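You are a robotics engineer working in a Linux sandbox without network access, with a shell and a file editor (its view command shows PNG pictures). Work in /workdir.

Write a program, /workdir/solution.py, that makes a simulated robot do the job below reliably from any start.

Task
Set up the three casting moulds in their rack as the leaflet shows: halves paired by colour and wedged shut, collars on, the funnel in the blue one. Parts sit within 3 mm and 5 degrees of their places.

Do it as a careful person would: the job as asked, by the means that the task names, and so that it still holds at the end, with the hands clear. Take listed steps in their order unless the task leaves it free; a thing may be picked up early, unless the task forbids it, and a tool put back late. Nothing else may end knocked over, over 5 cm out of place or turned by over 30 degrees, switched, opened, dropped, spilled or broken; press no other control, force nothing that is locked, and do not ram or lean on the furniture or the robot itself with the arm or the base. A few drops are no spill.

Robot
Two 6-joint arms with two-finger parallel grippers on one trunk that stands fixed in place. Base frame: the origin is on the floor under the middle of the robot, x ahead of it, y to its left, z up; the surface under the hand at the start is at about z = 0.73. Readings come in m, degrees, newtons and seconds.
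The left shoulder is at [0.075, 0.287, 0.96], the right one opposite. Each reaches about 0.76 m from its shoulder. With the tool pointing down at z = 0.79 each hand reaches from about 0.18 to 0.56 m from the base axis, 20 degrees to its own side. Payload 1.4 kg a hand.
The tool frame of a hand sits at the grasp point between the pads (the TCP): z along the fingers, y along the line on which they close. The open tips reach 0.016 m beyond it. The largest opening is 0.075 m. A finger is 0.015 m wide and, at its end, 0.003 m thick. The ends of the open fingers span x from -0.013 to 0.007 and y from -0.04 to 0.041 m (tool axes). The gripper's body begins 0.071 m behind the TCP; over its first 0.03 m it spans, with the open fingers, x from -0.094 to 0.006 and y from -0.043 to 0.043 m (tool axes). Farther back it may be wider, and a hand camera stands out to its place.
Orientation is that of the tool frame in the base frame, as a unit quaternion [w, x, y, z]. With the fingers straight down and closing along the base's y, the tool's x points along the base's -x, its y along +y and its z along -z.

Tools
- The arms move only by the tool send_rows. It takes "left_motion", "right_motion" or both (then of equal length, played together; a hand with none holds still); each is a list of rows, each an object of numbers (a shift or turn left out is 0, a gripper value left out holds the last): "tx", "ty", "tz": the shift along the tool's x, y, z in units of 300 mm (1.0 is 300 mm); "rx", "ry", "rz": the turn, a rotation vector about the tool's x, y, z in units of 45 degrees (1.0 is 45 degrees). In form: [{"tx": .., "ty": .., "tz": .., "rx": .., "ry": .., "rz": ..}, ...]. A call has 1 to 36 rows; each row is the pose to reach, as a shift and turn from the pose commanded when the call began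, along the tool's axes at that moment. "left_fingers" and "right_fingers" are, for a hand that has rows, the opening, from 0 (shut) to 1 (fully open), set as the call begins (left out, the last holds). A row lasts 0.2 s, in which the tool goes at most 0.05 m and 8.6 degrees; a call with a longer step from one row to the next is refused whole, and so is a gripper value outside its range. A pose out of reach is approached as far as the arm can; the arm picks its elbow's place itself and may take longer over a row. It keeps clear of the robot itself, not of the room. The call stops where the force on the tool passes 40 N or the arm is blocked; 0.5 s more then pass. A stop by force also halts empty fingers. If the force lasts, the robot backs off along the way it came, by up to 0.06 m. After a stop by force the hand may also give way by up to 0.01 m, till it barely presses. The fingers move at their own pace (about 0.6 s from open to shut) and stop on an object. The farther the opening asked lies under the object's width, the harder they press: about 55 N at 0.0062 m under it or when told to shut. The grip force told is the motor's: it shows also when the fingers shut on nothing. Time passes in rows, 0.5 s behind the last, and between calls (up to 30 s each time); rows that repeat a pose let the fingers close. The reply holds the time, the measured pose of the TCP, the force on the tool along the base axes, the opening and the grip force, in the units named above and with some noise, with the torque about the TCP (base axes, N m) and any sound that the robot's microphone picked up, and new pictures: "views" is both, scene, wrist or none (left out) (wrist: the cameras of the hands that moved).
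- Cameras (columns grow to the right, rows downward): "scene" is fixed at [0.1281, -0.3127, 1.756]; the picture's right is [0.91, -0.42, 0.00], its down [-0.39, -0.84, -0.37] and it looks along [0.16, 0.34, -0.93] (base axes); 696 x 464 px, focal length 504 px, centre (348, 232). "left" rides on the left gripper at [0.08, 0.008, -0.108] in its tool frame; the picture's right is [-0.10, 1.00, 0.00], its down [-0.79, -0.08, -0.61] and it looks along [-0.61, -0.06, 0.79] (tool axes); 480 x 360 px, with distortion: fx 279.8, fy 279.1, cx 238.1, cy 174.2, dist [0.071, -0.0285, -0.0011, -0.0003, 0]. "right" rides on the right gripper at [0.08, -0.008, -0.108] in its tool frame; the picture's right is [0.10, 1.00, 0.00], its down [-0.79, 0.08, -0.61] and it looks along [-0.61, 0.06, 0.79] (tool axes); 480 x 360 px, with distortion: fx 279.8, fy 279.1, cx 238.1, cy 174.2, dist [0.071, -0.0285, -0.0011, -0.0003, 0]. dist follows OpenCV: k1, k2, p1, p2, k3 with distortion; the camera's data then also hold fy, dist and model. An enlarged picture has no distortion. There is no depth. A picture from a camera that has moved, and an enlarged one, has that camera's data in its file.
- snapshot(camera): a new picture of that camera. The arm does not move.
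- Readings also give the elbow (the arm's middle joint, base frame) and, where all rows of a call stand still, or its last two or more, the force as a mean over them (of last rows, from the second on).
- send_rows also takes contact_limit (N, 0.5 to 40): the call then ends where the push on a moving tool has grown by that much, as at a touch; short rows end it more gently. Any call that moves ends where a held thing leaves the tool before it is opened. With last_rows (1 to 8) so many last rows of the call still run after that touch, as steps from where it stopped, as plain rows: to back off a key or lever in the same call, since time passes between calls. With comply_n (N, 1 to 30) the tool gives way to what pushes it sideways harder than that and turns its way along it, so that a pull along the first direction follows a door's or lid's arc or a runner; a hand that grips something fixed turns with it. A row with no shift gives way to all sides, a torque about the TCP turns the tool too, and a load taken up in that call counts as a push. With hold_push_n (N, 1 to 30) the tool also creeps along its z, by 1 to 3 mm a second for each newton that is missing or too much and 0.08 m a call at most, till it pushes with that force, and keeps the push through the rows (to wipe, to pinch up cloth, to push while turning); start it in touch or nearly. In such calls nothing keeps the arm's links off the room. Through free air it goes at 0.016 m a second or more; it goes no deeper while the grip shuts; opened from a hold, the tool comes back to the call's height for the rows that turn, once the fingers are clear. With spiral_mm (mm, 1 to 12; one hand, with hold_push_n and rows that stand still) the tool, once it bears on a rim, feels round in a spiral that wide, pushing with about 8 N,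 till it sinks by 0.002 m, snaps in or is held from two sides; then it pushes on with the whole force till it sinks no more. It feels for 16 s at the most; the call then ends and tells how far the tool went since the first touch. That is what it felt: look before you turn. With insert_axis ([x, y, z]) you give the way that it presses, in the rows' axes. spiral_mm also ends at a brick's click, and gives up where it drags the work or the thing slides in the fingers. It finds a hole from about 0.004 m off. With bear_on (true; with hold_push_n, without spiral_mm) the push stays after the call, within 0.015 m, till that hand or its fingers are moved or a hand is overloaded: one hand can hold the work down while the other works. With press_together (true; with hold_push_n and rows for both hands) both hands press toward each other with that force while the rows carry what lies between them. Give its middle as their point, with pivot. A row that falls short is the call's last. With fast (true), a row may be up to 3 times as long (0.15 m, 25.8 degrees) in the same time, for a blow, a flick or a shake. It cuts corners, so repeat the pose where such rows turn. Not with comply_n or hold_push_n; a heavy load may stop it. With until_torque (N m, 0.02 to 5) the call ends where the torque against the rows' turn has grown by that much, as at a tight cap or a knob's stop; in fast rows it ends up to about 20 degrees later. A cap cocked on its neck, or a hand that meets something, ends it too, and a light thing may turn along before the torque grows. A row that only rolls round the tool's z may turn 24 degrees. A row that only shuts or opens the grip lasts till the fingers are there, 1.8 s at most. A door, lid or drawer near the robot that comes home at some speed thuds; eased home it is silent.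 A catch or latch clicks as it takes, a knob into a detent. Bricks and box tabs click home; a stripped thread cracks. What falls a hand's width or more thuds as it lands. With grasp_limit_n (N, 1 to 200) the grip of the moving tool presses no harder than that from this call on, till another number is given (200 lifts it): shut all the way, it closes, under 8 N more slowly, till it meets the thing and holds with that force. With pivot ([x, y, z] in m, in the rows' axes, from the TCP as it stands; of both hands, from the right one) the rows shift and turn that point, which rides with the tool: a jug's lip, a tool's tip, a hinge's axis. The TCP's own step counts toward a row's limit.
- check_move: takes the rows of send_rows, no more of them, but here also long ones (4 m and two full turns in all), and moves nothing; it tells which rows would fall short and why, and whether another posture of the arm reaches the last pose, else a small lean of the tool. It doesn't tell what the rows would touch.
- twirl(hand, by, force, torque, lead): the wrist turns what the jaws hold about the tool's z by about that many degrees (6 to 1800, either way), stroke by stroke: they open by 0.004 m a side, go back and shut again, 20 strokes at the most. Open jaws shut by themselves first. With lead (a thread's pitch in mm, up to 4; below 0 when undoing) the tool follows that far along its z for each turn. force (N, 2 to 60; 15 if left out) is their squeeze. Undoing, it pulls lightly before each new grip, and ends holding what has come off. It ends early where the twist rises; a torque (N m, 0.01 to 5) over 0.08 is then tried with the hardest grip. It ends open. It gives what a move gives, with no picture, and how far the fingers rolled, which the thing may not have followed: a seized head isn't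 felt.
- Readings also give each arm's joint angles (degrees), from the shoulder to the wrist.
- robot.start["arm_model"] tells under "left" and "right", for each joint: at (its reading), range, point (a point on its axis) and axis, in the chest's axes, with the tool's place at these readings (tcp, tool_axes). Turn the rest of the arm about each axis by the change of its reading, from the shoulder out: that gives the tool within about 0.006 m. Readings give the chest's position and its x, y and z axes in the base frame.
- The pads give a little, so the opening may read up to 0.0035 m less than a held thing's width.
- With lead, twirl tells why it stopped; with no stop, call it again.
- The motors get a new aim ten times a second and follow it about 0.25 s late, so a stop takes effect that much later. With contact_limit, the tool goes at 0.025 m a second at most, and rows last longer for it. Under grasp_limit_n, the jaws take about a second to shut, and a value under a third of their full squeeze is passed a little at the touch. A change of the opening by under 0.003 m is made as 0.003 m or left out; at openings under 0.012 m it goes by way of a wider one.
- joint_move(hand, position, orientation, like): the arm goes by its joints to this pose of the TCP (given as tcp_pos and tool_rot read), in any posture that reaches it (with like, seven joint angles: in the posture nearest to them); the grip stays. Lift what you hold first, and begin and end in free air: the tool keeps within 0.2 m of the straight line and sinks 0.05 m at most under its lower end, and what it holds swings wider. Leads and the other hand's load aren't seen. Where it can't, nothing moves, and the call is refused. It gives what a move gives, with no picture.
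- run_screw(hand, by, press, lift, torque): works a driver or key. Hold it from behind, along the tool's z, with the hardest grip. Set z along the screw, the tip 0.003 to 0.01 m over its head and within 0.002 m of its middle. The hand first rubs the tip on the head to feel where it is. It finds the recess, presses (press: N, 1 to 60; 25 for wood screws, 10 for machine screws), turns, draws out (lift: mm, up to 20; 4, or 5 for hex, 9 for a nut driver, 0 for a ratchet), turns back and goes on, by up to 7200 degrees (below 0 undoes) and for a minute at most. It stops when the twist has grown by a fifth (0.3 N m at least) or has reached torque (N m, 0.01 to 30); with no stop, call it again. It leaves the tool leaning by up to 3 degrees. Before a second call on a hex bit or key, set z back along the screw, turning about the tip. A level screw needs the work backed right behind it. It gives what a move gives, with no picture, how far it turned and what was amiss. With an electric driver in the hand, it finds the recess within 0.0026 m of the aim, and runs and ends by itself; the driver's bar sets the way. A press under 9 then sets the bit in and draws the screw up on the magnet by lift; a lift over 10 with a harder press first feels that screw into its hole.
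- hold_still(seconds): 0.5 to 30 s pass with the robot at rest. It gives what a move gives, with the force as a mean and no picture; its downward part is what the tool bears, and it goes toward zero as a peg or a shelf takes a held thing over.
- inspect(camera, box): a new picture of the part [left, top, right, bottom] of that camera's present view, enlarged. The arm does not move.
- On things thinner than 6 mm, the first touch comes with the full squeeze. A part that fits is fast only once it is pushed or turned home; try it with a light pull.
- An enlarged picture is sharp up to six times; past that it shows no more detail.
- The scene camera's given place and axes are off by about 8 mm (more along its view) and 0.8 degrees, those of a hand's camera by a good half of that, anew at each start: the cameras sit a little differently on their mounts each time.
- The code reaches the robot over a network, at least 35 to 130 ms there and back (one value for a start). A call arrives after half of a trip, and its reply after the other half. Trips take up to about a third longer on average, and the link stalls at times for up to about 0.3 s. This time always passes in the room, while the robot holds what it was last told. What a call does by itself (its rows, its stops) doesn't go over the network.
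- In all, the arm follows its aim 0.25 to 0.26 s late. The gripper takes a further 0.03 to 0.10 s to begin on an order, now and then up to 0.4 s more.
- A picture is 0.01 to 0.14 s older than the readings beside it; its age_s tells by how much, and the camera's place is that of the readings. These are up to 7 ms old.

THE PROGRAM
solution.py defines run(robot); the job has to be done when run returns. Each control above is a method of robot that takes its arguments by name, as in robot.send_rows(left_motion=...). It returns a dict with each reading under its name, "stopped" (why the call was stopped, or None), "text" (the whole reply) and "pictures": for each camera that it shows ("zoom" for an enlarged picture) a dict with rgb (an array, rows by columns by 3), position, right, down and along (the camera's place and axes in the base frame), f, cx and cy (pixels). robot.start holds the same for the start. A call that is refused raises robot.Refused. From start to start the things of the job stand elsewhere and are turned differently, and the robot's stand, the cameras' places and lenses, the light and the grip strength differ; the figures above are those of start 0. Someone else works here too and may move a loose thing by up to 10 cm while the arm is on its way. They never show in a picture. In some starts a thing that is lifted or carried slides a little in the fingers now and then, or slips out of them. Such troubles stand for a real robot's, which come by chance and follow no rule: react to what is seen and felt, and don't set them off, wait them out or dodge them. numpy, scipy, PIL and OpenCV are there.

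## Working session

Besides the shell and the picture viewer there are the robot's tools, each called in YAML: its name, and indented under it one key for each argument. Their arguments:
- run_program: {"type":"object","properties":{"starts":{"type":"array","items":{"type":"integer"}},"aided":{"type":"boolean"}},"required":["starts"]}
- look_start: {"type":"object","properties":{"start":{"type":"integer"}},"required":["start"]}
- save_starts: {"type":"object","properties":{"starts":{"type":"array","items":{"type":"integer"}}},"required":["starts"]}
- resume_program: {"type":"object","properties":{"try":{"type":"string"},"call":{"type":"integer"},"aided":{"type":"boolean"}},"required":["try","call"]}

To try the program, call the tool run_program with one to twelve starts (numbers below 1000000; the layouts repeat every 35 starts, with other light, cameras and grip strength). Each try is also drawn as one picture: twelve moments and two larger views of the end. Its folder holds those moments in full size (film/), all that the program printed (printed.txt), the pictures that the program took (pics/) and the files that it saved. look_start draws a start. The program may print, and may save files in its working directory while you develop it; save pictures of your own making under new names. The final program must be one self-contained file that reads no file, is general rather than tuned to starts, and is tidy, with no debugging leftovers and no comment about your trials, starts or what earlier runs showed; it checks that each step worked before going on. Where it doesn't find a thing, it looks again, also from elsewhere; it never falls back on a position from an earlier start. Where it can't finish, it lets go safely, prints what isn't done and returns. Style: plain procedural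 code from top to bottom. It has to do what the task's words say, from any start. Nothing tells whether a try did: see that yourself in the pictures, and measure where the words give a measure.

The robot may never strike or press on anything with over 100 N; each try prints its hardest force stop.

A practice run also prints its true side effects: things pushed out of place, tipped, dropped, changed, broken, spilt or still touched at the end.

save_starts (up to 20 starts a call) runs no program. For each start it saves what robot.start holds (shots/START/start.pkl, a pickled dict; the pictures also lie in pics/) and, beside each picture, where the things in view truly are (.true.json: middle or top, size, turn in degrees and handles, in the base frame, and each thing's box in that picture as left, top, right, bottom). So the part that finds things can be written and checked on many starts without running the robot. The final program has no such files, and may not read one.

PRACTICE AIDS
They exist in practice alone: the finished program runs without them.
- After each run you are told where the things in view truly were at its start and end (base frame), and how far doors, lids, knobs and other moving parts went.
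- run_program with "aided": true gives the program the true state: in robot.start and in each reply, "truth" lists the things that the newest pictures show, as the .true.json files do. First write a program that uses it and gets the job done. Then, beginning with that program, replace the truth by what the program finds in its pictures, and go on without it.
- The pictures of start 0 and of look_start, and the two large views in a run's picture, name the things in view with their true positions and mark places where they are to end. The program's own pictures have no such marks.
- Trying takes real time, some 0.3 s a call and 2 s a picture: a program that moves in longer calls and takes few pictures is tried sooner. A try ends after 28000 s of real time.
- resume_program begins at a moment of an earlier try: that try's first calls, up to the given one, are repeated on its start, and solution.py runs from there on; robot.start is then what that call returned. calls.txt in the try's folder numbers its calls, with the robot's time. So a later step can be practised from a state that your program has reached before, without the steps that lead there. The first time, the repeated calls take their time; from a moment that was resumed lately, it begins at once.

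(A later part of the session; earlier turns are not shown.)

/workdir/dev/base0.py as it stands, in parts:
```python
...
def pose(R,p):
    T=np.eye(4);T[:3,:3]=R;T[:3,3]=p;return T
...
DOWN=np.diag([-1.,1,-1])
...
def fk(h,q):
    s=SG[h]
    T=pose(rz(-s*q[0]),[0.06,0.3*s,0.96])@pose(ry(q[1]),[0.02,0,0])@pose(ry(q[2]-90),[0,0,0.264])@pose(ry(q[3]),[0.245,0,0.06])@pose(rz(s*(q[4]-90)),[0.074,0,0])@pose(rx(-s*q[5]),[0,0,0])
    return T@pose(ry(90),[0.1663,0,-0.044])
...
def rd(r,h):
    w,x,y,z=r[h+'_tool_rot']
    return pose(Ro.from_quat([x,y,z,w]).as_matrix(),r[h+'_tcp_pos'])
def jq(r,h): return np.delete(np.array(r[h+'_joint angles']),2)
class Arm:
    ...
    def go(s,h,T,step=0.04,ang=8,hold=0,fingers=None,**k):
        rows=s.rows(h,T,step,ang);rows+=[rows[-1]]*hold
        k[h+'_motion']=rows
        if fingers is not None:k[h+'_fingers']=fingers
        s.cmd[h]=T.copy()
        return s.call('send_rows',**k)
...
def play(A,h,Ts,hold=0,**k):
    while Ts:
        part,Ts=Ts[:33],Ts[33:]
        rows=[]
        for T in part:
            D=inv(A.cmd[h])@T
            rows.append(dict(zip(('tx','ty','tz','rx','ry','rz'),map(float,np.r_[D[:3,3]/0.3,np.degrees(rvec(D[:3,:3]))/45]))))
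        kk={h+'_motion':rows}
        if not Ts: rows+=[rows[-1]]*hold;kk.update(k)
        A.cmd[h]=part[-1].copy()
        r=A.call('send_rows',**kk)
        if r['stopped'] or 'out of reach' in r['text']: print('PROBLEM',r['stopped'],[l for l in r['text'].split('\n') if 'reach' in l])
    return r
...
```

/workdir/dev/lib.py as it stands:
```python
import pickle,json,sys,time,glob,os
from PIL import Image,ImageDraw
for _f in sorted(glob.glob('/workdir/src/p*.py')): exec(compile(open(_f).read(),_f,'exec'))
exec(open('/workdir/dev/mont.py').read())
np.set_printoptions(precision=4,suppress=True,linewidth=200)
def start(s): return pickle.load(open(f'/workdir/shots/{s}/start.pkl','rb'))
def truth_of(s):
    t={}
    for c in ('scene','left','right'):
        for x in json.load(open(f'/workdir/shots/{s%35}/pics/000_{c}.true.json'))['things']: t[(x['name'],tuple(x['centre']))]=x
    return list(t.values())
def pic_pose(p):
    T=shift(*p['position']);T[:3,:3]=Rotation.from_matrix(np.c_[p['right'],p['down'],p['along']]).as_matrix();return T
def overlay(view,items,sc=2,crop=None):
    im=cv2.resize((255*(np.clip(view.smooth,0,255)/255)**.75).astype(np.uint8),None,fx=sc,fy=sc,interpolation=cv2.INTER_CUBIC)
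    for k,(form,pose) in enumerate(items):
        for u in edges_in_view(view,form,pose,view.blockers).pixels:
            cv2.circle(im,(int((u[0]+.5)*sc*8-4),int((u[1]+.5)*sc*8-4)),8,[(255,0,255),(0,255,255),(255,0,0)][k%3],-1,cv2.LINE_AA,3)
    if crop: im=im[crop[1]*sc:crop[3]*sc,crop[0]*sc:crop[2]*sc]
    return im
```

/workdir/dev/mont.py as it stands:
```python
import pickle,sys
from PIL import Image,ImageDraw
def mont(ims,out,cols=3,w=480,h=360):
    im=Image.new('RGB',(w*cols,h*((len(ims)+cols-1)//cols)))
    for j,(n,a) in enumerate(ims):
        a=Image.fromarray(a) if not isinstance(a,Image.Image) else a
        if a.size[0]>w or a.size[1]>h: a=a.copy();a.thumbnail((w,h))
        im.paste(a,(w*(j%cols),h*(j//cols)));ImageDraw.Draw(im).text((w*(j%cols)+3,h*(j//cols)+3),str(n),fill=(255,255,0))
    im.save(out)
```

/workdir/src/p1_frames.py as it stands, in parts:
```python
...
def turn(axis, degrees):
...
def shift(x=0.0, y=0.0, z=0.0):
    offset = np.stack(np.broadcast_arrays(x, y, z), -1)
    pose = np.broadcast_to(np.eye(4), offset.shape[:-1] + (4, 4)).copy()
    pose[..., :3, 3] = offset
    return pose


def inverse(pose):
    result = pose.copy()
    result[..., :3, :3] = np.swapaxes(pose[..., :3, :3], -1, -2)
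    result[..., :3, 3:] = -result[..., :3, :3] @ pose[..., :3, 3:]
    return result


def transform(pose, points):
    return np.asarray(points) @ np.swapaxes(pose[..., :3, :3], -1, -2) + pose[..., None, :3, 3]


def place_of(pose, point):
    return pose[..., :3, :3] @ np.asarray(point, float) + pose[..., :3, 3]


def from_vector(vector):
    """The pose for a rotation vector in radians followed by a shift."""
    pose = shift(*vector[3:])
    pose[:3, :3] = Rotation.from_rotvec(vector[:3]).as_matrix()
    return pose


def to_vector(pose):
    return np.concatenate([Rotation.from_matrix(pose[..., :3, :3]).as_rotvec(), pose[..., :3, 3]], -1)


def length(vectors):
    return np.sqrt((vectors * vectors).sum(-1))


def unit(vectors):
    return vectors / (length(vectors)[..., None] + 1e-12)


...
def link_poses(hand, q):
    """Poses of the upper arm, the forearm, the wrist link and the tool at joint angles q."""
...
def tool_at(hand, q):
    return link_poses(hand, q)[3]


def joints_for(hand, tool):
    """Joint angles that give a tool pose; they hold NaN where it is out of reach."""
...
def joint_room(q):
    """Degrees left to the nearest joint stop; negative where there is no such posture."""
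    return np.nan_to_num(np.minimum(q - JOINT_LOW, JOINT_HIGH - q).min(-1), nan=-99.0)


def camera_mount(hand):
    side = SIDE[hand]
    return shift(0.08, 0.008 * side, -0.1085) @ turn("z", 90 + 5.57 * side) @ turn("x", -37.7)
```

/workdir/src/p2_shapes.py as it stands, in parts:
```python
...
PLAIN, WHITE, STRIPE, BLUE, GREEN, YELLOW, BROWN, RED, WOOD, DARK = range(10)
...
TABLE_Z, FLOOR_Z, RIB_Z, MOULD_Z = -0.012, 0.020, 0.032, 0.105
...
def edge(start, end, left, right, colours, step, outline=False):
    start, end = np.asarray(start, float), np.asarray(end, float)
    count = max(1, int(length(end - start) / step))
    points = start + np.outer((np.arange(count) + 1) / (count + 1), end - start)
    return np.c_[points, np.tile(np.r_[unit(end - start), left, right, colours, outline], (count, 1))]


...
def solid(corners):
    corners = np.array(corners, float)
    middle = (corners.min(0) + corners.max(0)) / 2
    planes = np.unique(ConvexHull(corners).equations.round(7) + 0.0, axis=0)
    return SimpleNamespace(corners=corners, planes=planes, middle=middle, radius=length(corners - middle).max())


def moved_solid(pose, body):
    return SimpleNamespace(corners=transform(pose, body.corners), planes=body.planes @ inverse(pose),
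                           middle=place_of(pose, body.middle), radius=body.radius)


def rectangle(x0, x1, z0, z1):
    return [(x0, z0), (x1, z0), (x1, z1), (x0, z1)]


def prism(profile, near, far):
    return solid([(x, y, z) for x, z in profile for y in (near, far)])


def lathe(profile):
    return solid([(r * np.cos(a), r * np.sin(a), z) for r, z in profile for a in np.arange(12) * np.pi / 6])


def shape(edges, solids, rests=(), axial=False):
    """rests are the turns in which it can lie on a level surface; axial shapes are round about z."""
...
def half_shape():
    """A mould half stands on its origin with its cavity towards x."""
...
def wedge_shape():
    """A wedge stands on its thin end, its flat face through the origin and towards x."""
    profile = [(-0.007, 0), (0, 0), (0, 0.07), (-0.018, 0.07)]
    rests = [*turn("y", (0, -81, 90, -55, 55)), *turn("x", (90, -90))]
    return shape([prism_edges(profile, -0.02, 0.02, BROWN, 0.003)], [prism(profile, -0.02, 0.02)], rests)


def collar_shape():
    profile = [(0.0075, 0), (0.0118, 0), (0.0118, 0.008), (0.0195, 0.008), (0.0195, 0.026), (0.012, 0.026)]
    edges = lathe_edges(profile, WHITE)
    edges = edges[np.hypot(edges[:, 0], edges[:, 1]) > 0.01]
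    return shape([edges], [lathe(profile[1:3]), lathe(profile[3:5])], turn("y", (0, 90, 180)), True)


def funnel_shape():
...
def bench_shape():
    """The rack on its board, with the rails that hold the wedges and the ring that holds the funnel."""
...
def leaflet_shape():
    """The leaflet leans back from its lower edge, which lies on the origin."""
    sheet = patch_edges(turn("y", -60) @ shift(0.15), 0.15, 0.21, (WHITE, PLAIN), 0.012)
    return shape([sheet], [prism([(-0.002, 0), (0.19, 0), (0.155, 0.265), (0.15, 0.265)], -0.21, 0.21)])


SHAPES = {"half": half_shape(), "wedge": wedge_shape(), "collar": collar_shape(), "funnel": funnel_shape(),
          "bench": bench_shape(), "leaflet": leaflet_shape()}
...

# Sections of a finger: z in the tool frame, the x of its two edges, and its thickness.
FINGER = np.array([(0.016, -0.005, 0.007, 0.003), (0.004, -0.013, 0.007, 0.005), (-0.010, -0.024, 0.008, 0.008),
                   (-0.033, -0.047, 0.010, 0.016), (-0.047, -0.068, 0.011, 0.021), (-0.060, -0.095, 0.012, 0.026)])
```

View /workdir/tmp/a.png

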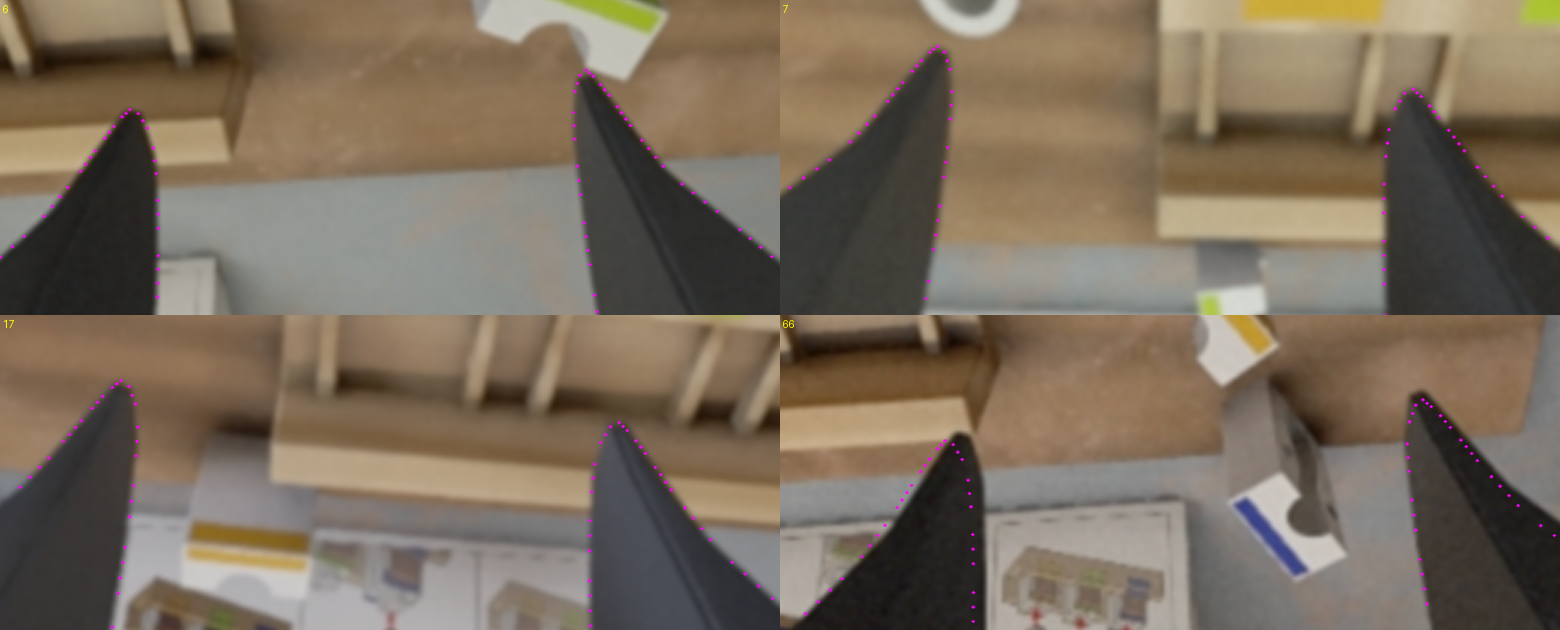

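```bash
cd /workdir/src && python - <<'E'
s=open('p2_shapes.py').read()
i=s.index('SHAPES = {')
s=s[:i]+'''# Sections of a finger: z in the tool frame, the x of its two edges, and its thickness.
FINGER = np.array([(0.0153, 0.0018, 0.006, 0.0022), (0.0103, -0.0077, 0.0064, 0.003), (0.0008, -0.0157, 0.0071, 0.0042),
                   (-0.0092, -0.0225, 0.0079, 0.005), (-0.0212, -0.0301, 0.0089, 0.0073), (-0.0322, -0.0372, 0.0097, 0.0113),
                   (-0.0412, -0.058, 0.0104, 0.0141), (-0.06, -0.095, 0.012, 0.026)])


def finger_outline():
    """The open fingers as the hand's own camera sees them."""
    edges, facing = [], (0.6, 0, -0.8)
    for side in (1, -1):
        inner = [(back, side * OPEN / 2, z) for z, back, _, _ in FINGER[5::-1]]
        outer = [(front, side * (OPEN / 2 + thick), z) for z, _, front, thick in FINGER[:7]]
        line = np.array(inner + outer)[::side]
        edges += [edge(a, b, facing, facing, (DARK, PLAIN), length(b - a) / 4.5) for a, b in zip(line, line[1:])]
    edges = np.vstack(edges)
    return SimpleNamespace(edges=edges, solids=[], corners=edges[:, :3], middle=np.zeros(3))


def hand_solids(opening):
    """What hides the view from a hand's camera, in the tool frame."""
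    solids = [prism(rectangle(-0.095, 0.014, -0.085, -0.052), -0.07, 0.07)]
    for side in (1, -1):
        for sections in (FINGER[:5], FINGER[4:]):
            solids.append(solid([(x + np.sign(x) * 0.001, side * (opening / 2 + y), z + 0.001) for z, back, front, thick in sections
                                 for x in (back - 0.002, front) for y in (-0.0005, thick + 0.001)]))
    return solids


def hand_balls(opening):
    """Balls (x, y, z, radius) in the tool frame that fill the fingers, the gripper and its camera."""
    balls = []
    for z in (0.0145, 0.009, 0.002, -0.006, -0.015, -0.026, -0.039, -0.053):
        back, front, thick = (np.interp(-z, -FINGER[:, 0], FINGER[:, i]) for i in (1, 2, 3))
        radius = max(thick / 2, 0.0015)
        for x in np.linspace(back + radius - 0.002, front - radius, 2 + int((front - back) / (0.008 + thick))):
            balls += [(x, side * (opening / 2 + radius), z, radius) for side in (1, -1)]
    wide = max(0.03, opening / 2 + 0.012)
    balls += [(x, y, -0.077, 0.018) for x in (-0.083, -0.043, -0.003) for y in (-wide, 0, wide)]
    balls += [(-0.05, 0, z, 0.044) for z in (-0.11, -0.14, -0.17)]
    balls += [(x, 0, -0.125, 0.018) for x in (0.005, 0.03, 0.055)]
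    balls += [(0.09 + x, y, -0.119 + z, 0.012) for x, z in ((0.012, 0), (-0.012, 0), (0, 0.012), (0, -0.012)) for y in (-0.014, 0.014)]
    return np.array(balls)


SHAPES = {"half": half_shape(), "wedge": wedge_shape(), "collar": collar_shape(), "funnel": funnel_shape(),
          "bench": bench_shape(), "leaflet": leaflet_shape()}
FORE_BALLS = np.array([(0, 0, 0, 0.055)] + [(x, 0, 0.06, 0.045) for x in (0.06, 0.12, 0.18, 0.245)])
WRIST_BALLS = np.array([(0.04, 0, 0, 0.045), (0.074, 0, 0.03, 0.04)])
TRUNK = [prism(rectangle(-0.09, 0.15, 0.87, 0.893), -0.42, 0.42), prism(rectangle(-0.09, -0.02, 0.893, 1.9), -0.04, 0.04)]
TRUNK += [moved_solid(shift(0.065, y), lathe([(0.06, 0.893), (0.06, 1.01)])) for y in (-0.3, 0.3)]
'''
open('p2_shapes.py','w').write(s)
E
cat > p4_motion.py <<'E'


# ---------------------------------------------------------------- moving the arms
# Plans are made in true joint angles.  They differ from the readings by an error that is
# learnt from the pictures, and the readings trail the aim by the joints' friction.

FRICTION = np.array([0.2, 0.6, 0.3, 0.2, 0.3, 0.3])


class Trouble(Exception):
    """A step did not go as planned."""


def joint_error(hand, q, errors=None):
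    """True less read joint angles: an offset for each joint, and sag that grows with the lever of the load."""
    errors = S.errors[hand] if errors is None else errors
    slopes = np.radians(np.cumsum(q[..., 1:4], -1) - (0, 90, 90))
    wrist = 0.1 * np.cos(slopes[..., 2])
    elbow = wrist + 0.25 * np.cos(slopes[..., 1] - 0.24)
    levers = np.stack([0 * wrist, elbow + 0.264 * np.sin(slopes[..., 0]) - 0.3, elbow - 0.25, 3 * wrist, 0 * wrist, 0 * wrist], -1)
    return errors[..., :6] + errors[..., 6:12] * levers


def joints_now(hand):
    return S.read[hand] + joint_error(hand, S.read[hand])


def tool_now(hand):
    return tool_at(hand, joints_now(hand))


def as_read(hand, q):
    return q - joint_error(hand, q)


def take_readings(reply):
    S.reply = reply
    for hand in SIDE:
        w, x, y, z = reply[hand + "_tool_rot"]
        tool = shift(*reply[hand + "_tcp_pos"])
        tool[:3, :3] = Rotation.from_quat([x, y, z, w]).as_matrix()
        q = joints_for(hand, tool)
        S.read[hand] = q if np.isfinite(q).all() else np.delete(np.array(reply[hand + "_joint angles"], float), 2)
        S.opening[hand] = reply[hand + "_opening"]


def send(hand, aims, step=0.04, **options):
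    """Leads the arm through these joint aims in rows no longer than step; a stop on the way is a Trouble."""
    path, previous = [], S.aim[hand]
    for aim in aims:
        tools = tool_at(hand, np.linspace(previous, aim, 25))
        moves = to_vector(inverse(tools[:-1]) @ tools[1:])
        count = 24 * max(length(moves[:, 3:]).max() / step, np.degrees(length(moves[:, :3]).max()) / min(8.0, 400 * step))
        path += list(np.linspace(previous, aim, int(count) + 2)[1:])
        previous = aim
    while path:
        part, path = np.array(path[:36]), path[36:]
        moves = to_vector(inverse(tool_at(hand, S.aim[hand])) @ tool_at(hand, part))
        rows = [dict(zip(("rx", "ry", "rz", "tx", "ty", "tz"), map(float, move / np.repeat((np.pi / 4, 0.3), 3)))) for move in moves]
        reply = S.robot.send_rows(**{hand + "_motion": rows}, **options)
        take_readings(reply)
        S.aim[hand] = part[-1]
        if reply["stopped"] or "out of reach" in reply["text"]:
            S.aim[hand] = S.read[hand]
            raise Trouble(f"the {hand} arm stopped short ({reply['stopped'] or 'out of reach'})")


def aim_for(hand, q, coming_from):
    """The aim that brings the joints to rest at q, against their friction."""
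    return as_read(hand, q) + FRICTION * np.clip((q - coming_from) / 0.15, -1, 1)


def glide(hand, tool, step=0.02, **options):
    """Moves the tool along a straight line."""
    start = tool_now(hand)
    move = to_vector(inverse(start) @ tool)
    parts = np.linspace(0, 1, 2 + int(length(move[3:]) / 0.018))
    path = joints_for(hand, np.array([start @ from_vector(move * part) for part in parts]))
    if joint_room(as_read(hand, path[1:])).min() < 0:
        raise Trouble(f"the {hand} arm cannot follow a straight line here")
    send(hand, aim_for(hand, path[1:], path[:-1]), step, **options)


def set_fingers(hand, opening, **options):
    send(hand, [S.aim[hand]] * 4, **{hand + "_fingers": float(np.clip(opening / OPEN, 0, 1))}, **options)


# ---------------------------------------------------------------- keeping clear

def solids_of(things):
    return [moved_solid(thing.pose, body) for thing in things for body in SHAPES[thing.kind].solids]


def obstacles(*but):
    table = moved_solid(S.bench.pose, prism(rectangle(-0.6, 0.6, -0.1, TABLE_Z), -0.9, 0.9))
    return TRUNK + [table] + solids_of([thing for thing in [S.bench] + S.things if not any(thing is x for x in but)])


def ball_gaps(centres, radii, solids, enough=0.03):
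    """For each set of balls, its distance from the nearest solid, counted up to enough."""
    flat, sizes = centres.reshape(-1, 3), np.broadcast_to(radii, centres.shape[:-1]).ravel()
    gaps = np.full(len(flat), enough)
    low, high = flat.T - sizes - enough, flat.T + sizes + enough
    for body in solids:
        least, most = body.corners.min(0), body.corners.max(0)
        near = np.flatnonzero((low[2] < most[2]) & (low[1] < most[1]) & (high[1] > least[1]))
        near = near[(low[0, near] < most[0]) & (high[0, near] > least[0]) & (high[2, near] > least[2])]
        beyond = (flat[near] @ body.planes[:, :3].T + body.planes[:, 3]).max(1, initial=-1.0) - sizes[near]
        gaps[near] = np.minimum(gaps[near], beyond)
    return gaps.reshape(centres.shape[:-1]).min(-1)


def outer_points(kind):
    """Points on and between the corners of a part, to stand for it among obstacles."""
    corners = SHAPES[kind].corners[::1 if len(SHAPES[kind].corners) < 10 else 5]
    pairs = np.triu_indices(len(corners))
    return np.unique(((corners[pairs[0]] + corners[pairs[1]]) / 2).round(3), axis=0)


def arm_gaps(hand, q, opening, solids, load=None):
    """The room left round the arm at each posture; load holds the points of a carried part in the tool frame."""
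    _, fore, wrist, tool = link_poses(hand, q)
    balls = hand_balls(opening)
    if load is not None:
        balls = np.vstack([balls, np.c_[load, np.zeros(len(load))]])
    groups = ((tool, balls), (wrist, WRIST_BALLS), (fore, FORE_BALLS))
    centres = np.concatenate([transform(pose, group[:, :3]) for pose, group in groups], -2)
    return ball_gaps(centres, np.concatenate([group[:, 3] for _, group in groups]), solids)


def joint_distance(a, b):
    return length((a - b) * (1, 1, 1, 0.6, 0.6, 0.3))


def leg_is_clear(hand, a, b, opening, solids, load):
    """Whether the arm keeps its distance from a to b; near the ends it may be as close as it is there."""
    path = np.linspace(a, b, 3 + int(joint_distance(a, b) / 2))
    gaps, tips = arm_gaps(hand, path, opening, solids, load), tool_at(hand, path)[:, :3, 3]
    wanted = np.minimum(gaps[0] + 0.2 * length(tips - tips[0]), gaps[-1] + 0.2 * length(tips - tips[-1]))
    return (gaps > np.minimum(wanted, 0.02) - 0.002).all()


def find_route(hand, start, goal, opening, solids, load):
    """The shortest chain of postures that leads to the goal clear of everything, or None."""
    if leg_is_clear(hand, start, goal, opening, solids, load):
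        return [goal]
    ends = tool_at(hand, np.array([start, goal]))
    raised = joints_for(hand, shift(z=np.array([0.03, 0.06, 0.1, 0.15]))[:, None] @ ends).reshape(-1, 6)
    between = start + S.random.rand(80, 1).round(1) * (goal - start) + S.random.randn(80, 6) * (10, 12, 12, 10, 8, 15) - (0, 12, 0, 0, 0, 0)
    ways = np.vstack([raised, between, OVERVIEW])
    ways = ways[joint_room(as_read(hand, ways)) > 2]
    nodes = np.vstack([start, goal, ways[arm_gaps(hand, ways, opening, solids, load) > 0.02]])
    queue, done = [(0.0, 0.0, [0])], set()
    while queue:
        _, cost, chain = heapq.heappop(queue)
        last = chain[-1]
        if last in done or (last and not leg_is_clear(hand, nodes[chain[-2]], nodes[last], opening, solids, load)):
            continue
        if last == 1:
            return list(nodes[chain[1:]])
        done.add(last)
        for i in set(range(len(nodes))) - done:
            so_far = cost + joint_distance(nodes[last], nodes[i]) + 3
            heapq.heappush(queue, (so_far + 1.3 * joint_distance(nodes[i], nodes[1]), so_far, chain + [i]))
    return None


def travel(hand, goal, held=None, **options):
    """Brings an arm to a posture through free air, after the other arm has made way."""
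    if goal is not PARKED and joint_distance(joints_now(OTHER[hand]), PARKED) > 10:
        travel(OTHER[hand], PARKED)
    start = joints_now(hand)
    load = transform(held.grip, outer_points(held.kind)) if held else None
    opening = max(S.opening[hand], OPEN * options.get(hand + "_fingers", 0))
    route = find_route(hand, start, goal, opening, obstacles(held), load)
    if route is None:
        raise Trouble(f"no clear way for the {hand} arm")
    last_aim = aim_for(hand, goal, ([start] + route)[-2])
    corners = [as_read(hand, q) for q in route[:-1] for _ in range(2)]
    near_goal = last_aim + (([start] + route)[-2] - goal) * min(0.3, 2 / (joint_distance(([start] + route)[-2], goal) + 1e-6))
    send(hand, corners + [near_goal, last_aim, last_aim], 0.03 if held else 0.045, **options)
    if abs(S.aim[hand] - S.read[hand]).max() > 2:
        S.aim[hand] = S.read[hand]
E
cd /workdir && cat > dev/hooks.py <<'E'


# ---- development hooks
import pickle as _pickle, time as _time
np.set_printoptions(precision=4,suppress=True,linewidth=200)
class _Log:
    def __init__(s,robot):
        s.r=robot;s.start=robot.start;s.Refused=robot.Refused;s.log=[];s.truth=robot.start.get('truth');s.note(None,{},robot.start)
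    def note(s,name,k,r):
        m={x:v for x,v in r.items() if x not in ('pictures','text')}
        m['pictures']={c:{x:v for x,v in p.items() if x!='rgb'} for c,p in (r.get('pictures') or {}).items()}
        if r.get('truth'): s.truth=r['truth']
        s.log.append((name,{x:v for x,v in k.items() if 'motion' not in x},m,getattr(S,'tag',None)))
    def __getattr__(s,name):
        def f(**k):
            r=getattr(s.r,name)(**k);s.note(name,k,r)
            if r.get('stopped') or 'out of reach' in r.get('text',''): print('  !!',len(s.log)-1,r.get('stopped'),[l for l in r['text'].split('\n') if 'reach' in l or 'stop' in l])
            return r
        return f
    def save(s): _pickle.dump(s.log,open('log.pkl','wb'))
def _true_things(truth,z0=.742):
    out=[]
    for t in truth:
        n=t['name'];c=np.array(t['centre'],float)
        kind='half' if 'half' in n else 'wedge' if 'wedge' in n else 'collar' if 'collar' in n else 'funnel' if 'funnel' in n else 'bench' if 'rack' in n else 'leaflet' if 'leaflet' in n else None
        if kind is None: continue
        T=shift(*c)@turn('z',t['yaw']+90)
        T={'half':T@turn('z',180)@shift(-.0015,0,-.0425),'wedge':T@shift(.009,0,-.035),'collar':T@shift(z=-.013),'funnel':T@shift(z=-.03),'bench':T@shift(z=-.035),'leaflet':T@shift(-.095,0,-.133)}[kind]
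        col={'b':BLUE,'g':GREEN,'y':YELLOW}[n[0]] if kind=='half' else None
        out.append(SimpleNamespace(kind=kind,pose=T,colour=col,centre=c,tilt=t['tilt'],yaw=t['yaw']))
    return out
E
cat > dev/e6.py <<'E'
def run(robot):
    R=_Log(robot);S.robot=R;S.read={};S.opening={};S.errors={h:np.zeros(18) for h in SIDE};S.random=np.random.RandomState(int(robot.start['left_tcp_pos'][0]*1e4))
    take_readings(robot.start);S.aim=dict(S.read)
    for h in SIDE: send(h,[OVERVIEW],views='wrist')
    tt={}
    for l in R.log:
        for t in l[2].get('truth',[]): tt[t['name'],tuple(np.round(t['centre'],2))]=t
    for h in SIDE: send(h,[PARKED])
    for t in R.snapshot(camera='scene')['truth']: tt[t['name'],tuple(np.round(t['centre'],2))]=t
    th=_true_things(tt.values());S.bench=[t for t in th if t.kind=='bench'][0];S.things=[t for t in th if t.kind!='bench']
    if not any(t.kind=='leaflet' for t in th): S.things+=[SimpleNamespace(kind='leaflet',pose=S.bench.pose@shift(.14,y,-.012),colour=None) for y in (-.14,.14)];print('no leaflet')
    rs=S.random
    try:
      for h in SIDE:
        sol=obstacles();n=0
        parts=[t for t in S.things if t.kind!='leaflet' and (t.pose[1,3]-S.bench.pose[1,3])*SIDE[h]>-.03]
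        jobs=[(t.centre,rs.uniform(.19,.25),1) for t in parts]+[(place_of(S.bench.pose,(rs.uniform(-.15,.1),SIDE[h]*rs.uniform(-.05,.38),0)),rs.uniform(.3,.45),0) for k in range(5)]+[(place_of(S.bench.pose,(rs.uniform(-.03,.02),rs.uniform(-.1,.1),0.03)),rs.uniform(.2,.33),0) for k in range(7)]
        for tg,dist,near in jobs:
            N=600;C=camera_mount(h)
            T=turn('z',rs.uniform(-150,150,N))@turn('y',rs.uniform(-45,25,N)*rs.rand(N))@turn('x',rs.uniform(-25,25,N)*rs.rand(N))@DOWN
            d=T[:,:3,:3]@C[:3,:3]@unit(np.array([0,-.33,1]));T[:,:3,3]=tg-d*dist-T[:,:3,:3]@C[:3,3]
            q=joints_for(h,T);loc=transform(inverse(S.bench.pose),T[:,:3,3]);q=q[(joint_room(q)>4)&(d[:,2]<-.6)&(loc[:,0]<.2)&(abs(loc[:,1])<.45)]
            q=q[arm_gaps(h,q,OPEN,sol)>.025] if len(q) else q
            if not len(q): continue
            S.tag=(h,near)
            try: travel(h,q[0]);R.snapshot(camera=h)
            except Trouble as e: print(e,q[0])
    finally: R.save()
E
cat > build.sh <<'E'
#!/bin/bash
# usage: build.sh [dev script]; without one, builds the clean program
cd /workdir
if [ -z "$1" ]; then cat src/p*.py | grep -v '# dbg$' > solution.py; else cat src/p*.py dev/hooks.py "$@" > solution.py; fi
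python -m py_compile solution.py
E
chmod +x build.sh; ./build.sh dev/e6.py; python -c "
exec(open('dev/lib.py').read())
print(len(hand_balls(.075)),{k:(len(v.edges),len(outer_points(k)),[len(b.planes) for b in v.solids]) for k,v in SHAPES.items()})
exec(open('dev/base0.py').read().split('class Arm')[0]);q=np.array([20,10,80,60,70,30.]);print(abs(fk('left',q)-tool_at('left',q)).max(),joints_for('right',tool_at('right',q)))
print([t for t in truth_of(0) if 'leaf' in t['name']])"
```

```text
81 {'half': (233, 27, [6]), 'wedge': (158, 30, [6]), 'collar': (432, 55, [14, 14]), 'funnel': (1044, 153, [14, 14, 26]), 'bench': (1036, 120, [6, 6, 6, 6, 6, 14, 6]), 'leaflet': (120, 30, [6])}
3.3306690738754696e-16 [20. 10. 80. 60. 70. 30.]
[{'name': 'casting mould leaflet', 'centre': [0.643, 0.004, 0.863], 'size': [0.42, 0.193, 0.265], 'yaw': -81.0, 'tilt': 0, 'foot_top_z': [0.73, 0.995], 'box': [156, 205, 450, 364]}]
```

run_program:
  starts: [0,10,18]
  aided: true

```text
start 0: the program ran to its end; ended at 130 s after 82 calls; force stops 0; side effects: none; picture: runs/011_start0/film.png
truly, at the start (base frame, m): blue-striped mould half middle [0.438, 0.233, 0.784], turned 79.0 degrees; blue-striped mould half middle [0.276, -0.083, 0.784], turned -89.0 degrees; wooden wedge middle [0.206, 0.105, 0.777], turned -90.0 degrees; pouring collar middle [0.25, 0.244, 0.755], turned -77.0 degrees; green-striped mould half middle [0.392, 0.352, 0.784], turned -159.0 degrees; green-striped mould half middle [0.403, -0.271, 0.784], turned -42.0 degrees; wooden wedge middle [0.206, 0.03, 0.777], turned -90.0 degrees; pouring collar middle [0.258, 0.167, 0.755], turned 140.0 degrees; yellow-striped mould half middle [0.277, 0.398, 0.784], turned 41.0 degrees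; yellow-striped mould half middle [0.324, -0.21, 0.784], turned -27.0 degrees; wooden wedge middle [0.206, -0.045, 0.777], turned -90.0 degrees; pouring collar middle [0.25, -0.256, 0.755], turned -115.0 degrees; slip funnel middle [0.352, -0.36, 0.772], turned 59.0 degrees; casting rack middle [0.369, 0.03, 0.777], turned -90.0 degrees; casting mould board middle [0.325, 0.03, 0.748], turned -90.0 degrees; casting mould leaflet middle [0.643, 0.004, 0.863], turned -81.0 degrees
truly, at the end (base frame, m): blue-striped mould half middle [0.438, 0.233, 0.784], turned 79.0 degrees; blue-striped mould half middle [0.276, -0.083, 0.784], turned -89.0 degrees; wooden wedge middle [0.206, 0.105, 0.777], turned -90.0 degrees; pouring collar middle [0.25, 0.244, 0.755], turned -77.0 degrees; green-striped mould half middle [0.392, 0.352, 0.784], turned -159.0 degrees; green-striped mould half middle [0.403, -0.271, 0.784], turned -42.0 degrees; wooden wedge middle [0.206, 0.03, 0.777], turned -90.0 degrees; pouring collar middle [0.258, 0.167, 0.755], turned 140.0 degrees; yellow-striped mould half middle [0.277, 0.398, 0.784], turned 41.0 degrees; yellow-striped mould half middle [0.324, -0.21, 0.784], turned -27.0 degrees; wooden wedge middle [0.206, -0.045, 0.777], turned -90.0 degrees; pouring collar middle [0.25, -0.256, 0.755], turned -115.0 degrees; slip funnel middle [0.352, -0.36, 0.772], turned 59.0 degrees; casting rack middle [0.369, 0.03, 0.777], turned -90.0 degrees; casting mould board middle [0.325, 0.03, 0.748], turned -90.0 degrees; casting mould leaflet middle [0.643, 0.004, 0.863], turned -81.0 degrees

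start 10: the program ran to its end; ended at 125 s after 80 calls; force stops 0; side effects: none; picture: runs/011_start10/film.png
truly, at the start (base frame, m): blue-striped mould half middle [0.562, 0.422, 0.759], turned -73.0 degrees; blue-striped mould half middle [0.335, -0.245, 0.784], turned 155.0 degrees; wooden wedge middle [0.206, 0.155, 0.777], turned -90.0 degrees; pouring collar middle [0.267, 0.466, 0.755], turned 118.0 degrees; green-striped mould half middle [0.255, 0.238, 0.784], turned -139.0 degrees; green-striped mould half middle [0.324, -0.123, 0.784], turned -151.0 degrees; wooden wedge middle [0.206, 0.08, 0.777], turned -90.0 degrees; pouring collar middle [0.255, 0.3, 0.755], turned -90.0 degrees; yellow-striped mould half middle [0.465, 0.191, 0.784], turned 70.0 degrees; yellow-striped mould half middle [0.454, -0.182, 0.784], turned -158.0 degrees; wooden wedge middle [0.206, 0.005, 0.777], turned -90.0 degrees; pouring collar middle [0.237, -0.137, 0.755], turned 167.0 degrees; slip funnel middle [0.339, -0.32, 0.772], turned 77.0 degrees; casting rack middle [0.369, 0.08, 0.777], turned -90.0 degrees; casting mould board middle [0.325, 0.08, 0.748], turned -90.0 degrees; casting mould leaflet middle [0.604, 0.081, 0.863], turned -90.0 degrees
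truly, at the end (base frame, m): blue-striped mould half middle [0.562, 0.422, 0.759], turned -73.0 degrees; blue-striped mould half middle [0.335, -0.245, 0.784], turned 155.0 degrees; wooden wedge middle [0.206, 0.155, 0.777], turned -90.0 degrees; pouring collar middle [0.267, 0.466, 0.755], turned 118.0 degrees; green-striped mould half middle [0.255, 0.238, 0.784], turned -139.0 degrees; green-striped mould half middle [0.324, -0.123, 0.784], turned -151.0 degrees; wooden wedge middle [0.206, 0.08, 0.777], turned -90.0 degrees; yellow-striped mould half middle [0.465, 0.191, 0.784], turned 70.0 degrees; yellow-striped mould half middle [0.454, -0.182, 0.784], turned -158.0 degrees; wooden wedge middle [0.206, 0.005, 0.777], turned -90.0 degrees; pouring collar middle [0.237, -0.137, 0.755], turned 167.0 degrees; slip funnel middle [0.339, -0.32, 0.772], turned 77.0 degrees; casting rack middle [0.369, 0.08, 0.777], turned -90.0 degrees; casting mould board middle [0.325, 0.08, 0.748], turned -90.0 degrees; casting mould leaflet middle [0.604, 0.081, 0.863], turned -90.0 degrees

start 18: the program ran to its end; ended at 110 s after 64 calls; force stops 0; side effects: none; picture: runs/011_start18/film.png
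truly, at the start (base frame, m): blue-striped mould half middle [0.463, 0.034, 0.784], turned 33.0 degrees; blue-striped mould half middle [0.275, -0.342, 0.784], turned 60.0 degrees; wooden wedge middle [0.522, 0.08, 0.746], turned 35.0 degrees; pouring collar middle [0.751, 0.274, 0.755], turned -32.0 degrees; green-striped mould half middle [0.798, 0.174, 0.784], turned -74.0 degrees; green-striped mould half middle [0.421, -0.427, 0.745], turned -150.0 degrees; wooden wedge middle [0.414, 0.052, 0.777], turned -135.0 degrees; pouring collar middle [0.634, 0.157, 0.755], turned -21.0 degrees; yellow-striped mould half middle [0.712, 0.07, 0.784], turned 86.0 degrees; yellow-striped mould half middle [0.546, -0.18, 0.784], turned 43.0 degrees; wooden wedge middle [0.361, -0.001, 0.777], turned -135.0 degrees; pouring collar middle [0.327, -0.12, 0.755], turned -116.0 degrees; slip funnel middle [0.245, -0.262, 0.772], turned 159.0 degrees; casting rack middle [0.53, -0.063, 0.777], turned -135.0 degrees; casting mould board middle [0.499, -0.032, 0.748], turned -135.0 degrees
truly, at the end (base frame, m): blue-striped mould half middle [0.463, 0.034, 0.784], turned 33.0 degrees; blue-striped mould half middle [0.275, -0.342, 0.784], turned 60.0 degrees; wooden wedge middle [0.522, 0.08, 0.746], turned 35.0 degrees; pouring collar middle [0.751, 0.274, 0.755], turned -32.0 degrees; green-striped mould half middle [0.798, 0.174, 0.784], turned -74.0 degrees; green-striped mould half middle [0.421, -0.427, 0.745], turned -150.0 degrees; wooden wedge middle [0.414, 0.052, 0.777], turned -135.0 degrees; pouring collar middle [0.612, 0.215, 0.755], turned -21.0 degrees; yellow-striped mould half middle [0.712, 0.07, 0.784], turned 86.0 degrees; yellow-striped mould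 half middle [0.546, -0.18, 0.784], turned 43.0 degrees; wooden wedge middle [0.361, -0.001, 0.777], turned -135.0 degrees; pouring collar middle [0.327, -0.12, 0.755], turned -116.0 degrees; slip funnel middle [0.245, -0.262, 0.772], turned 159.0 degrees; casting rack middle [0.53, -0.063, 0.777], turned -135.0 degrees; casting mould board middle [0.499, -0.032, 0.748], turned -135.0 degrees; casting mould leaflet middle [0.75, -0.246, 0.863], turned -134.0 degrees
no leaflet
```

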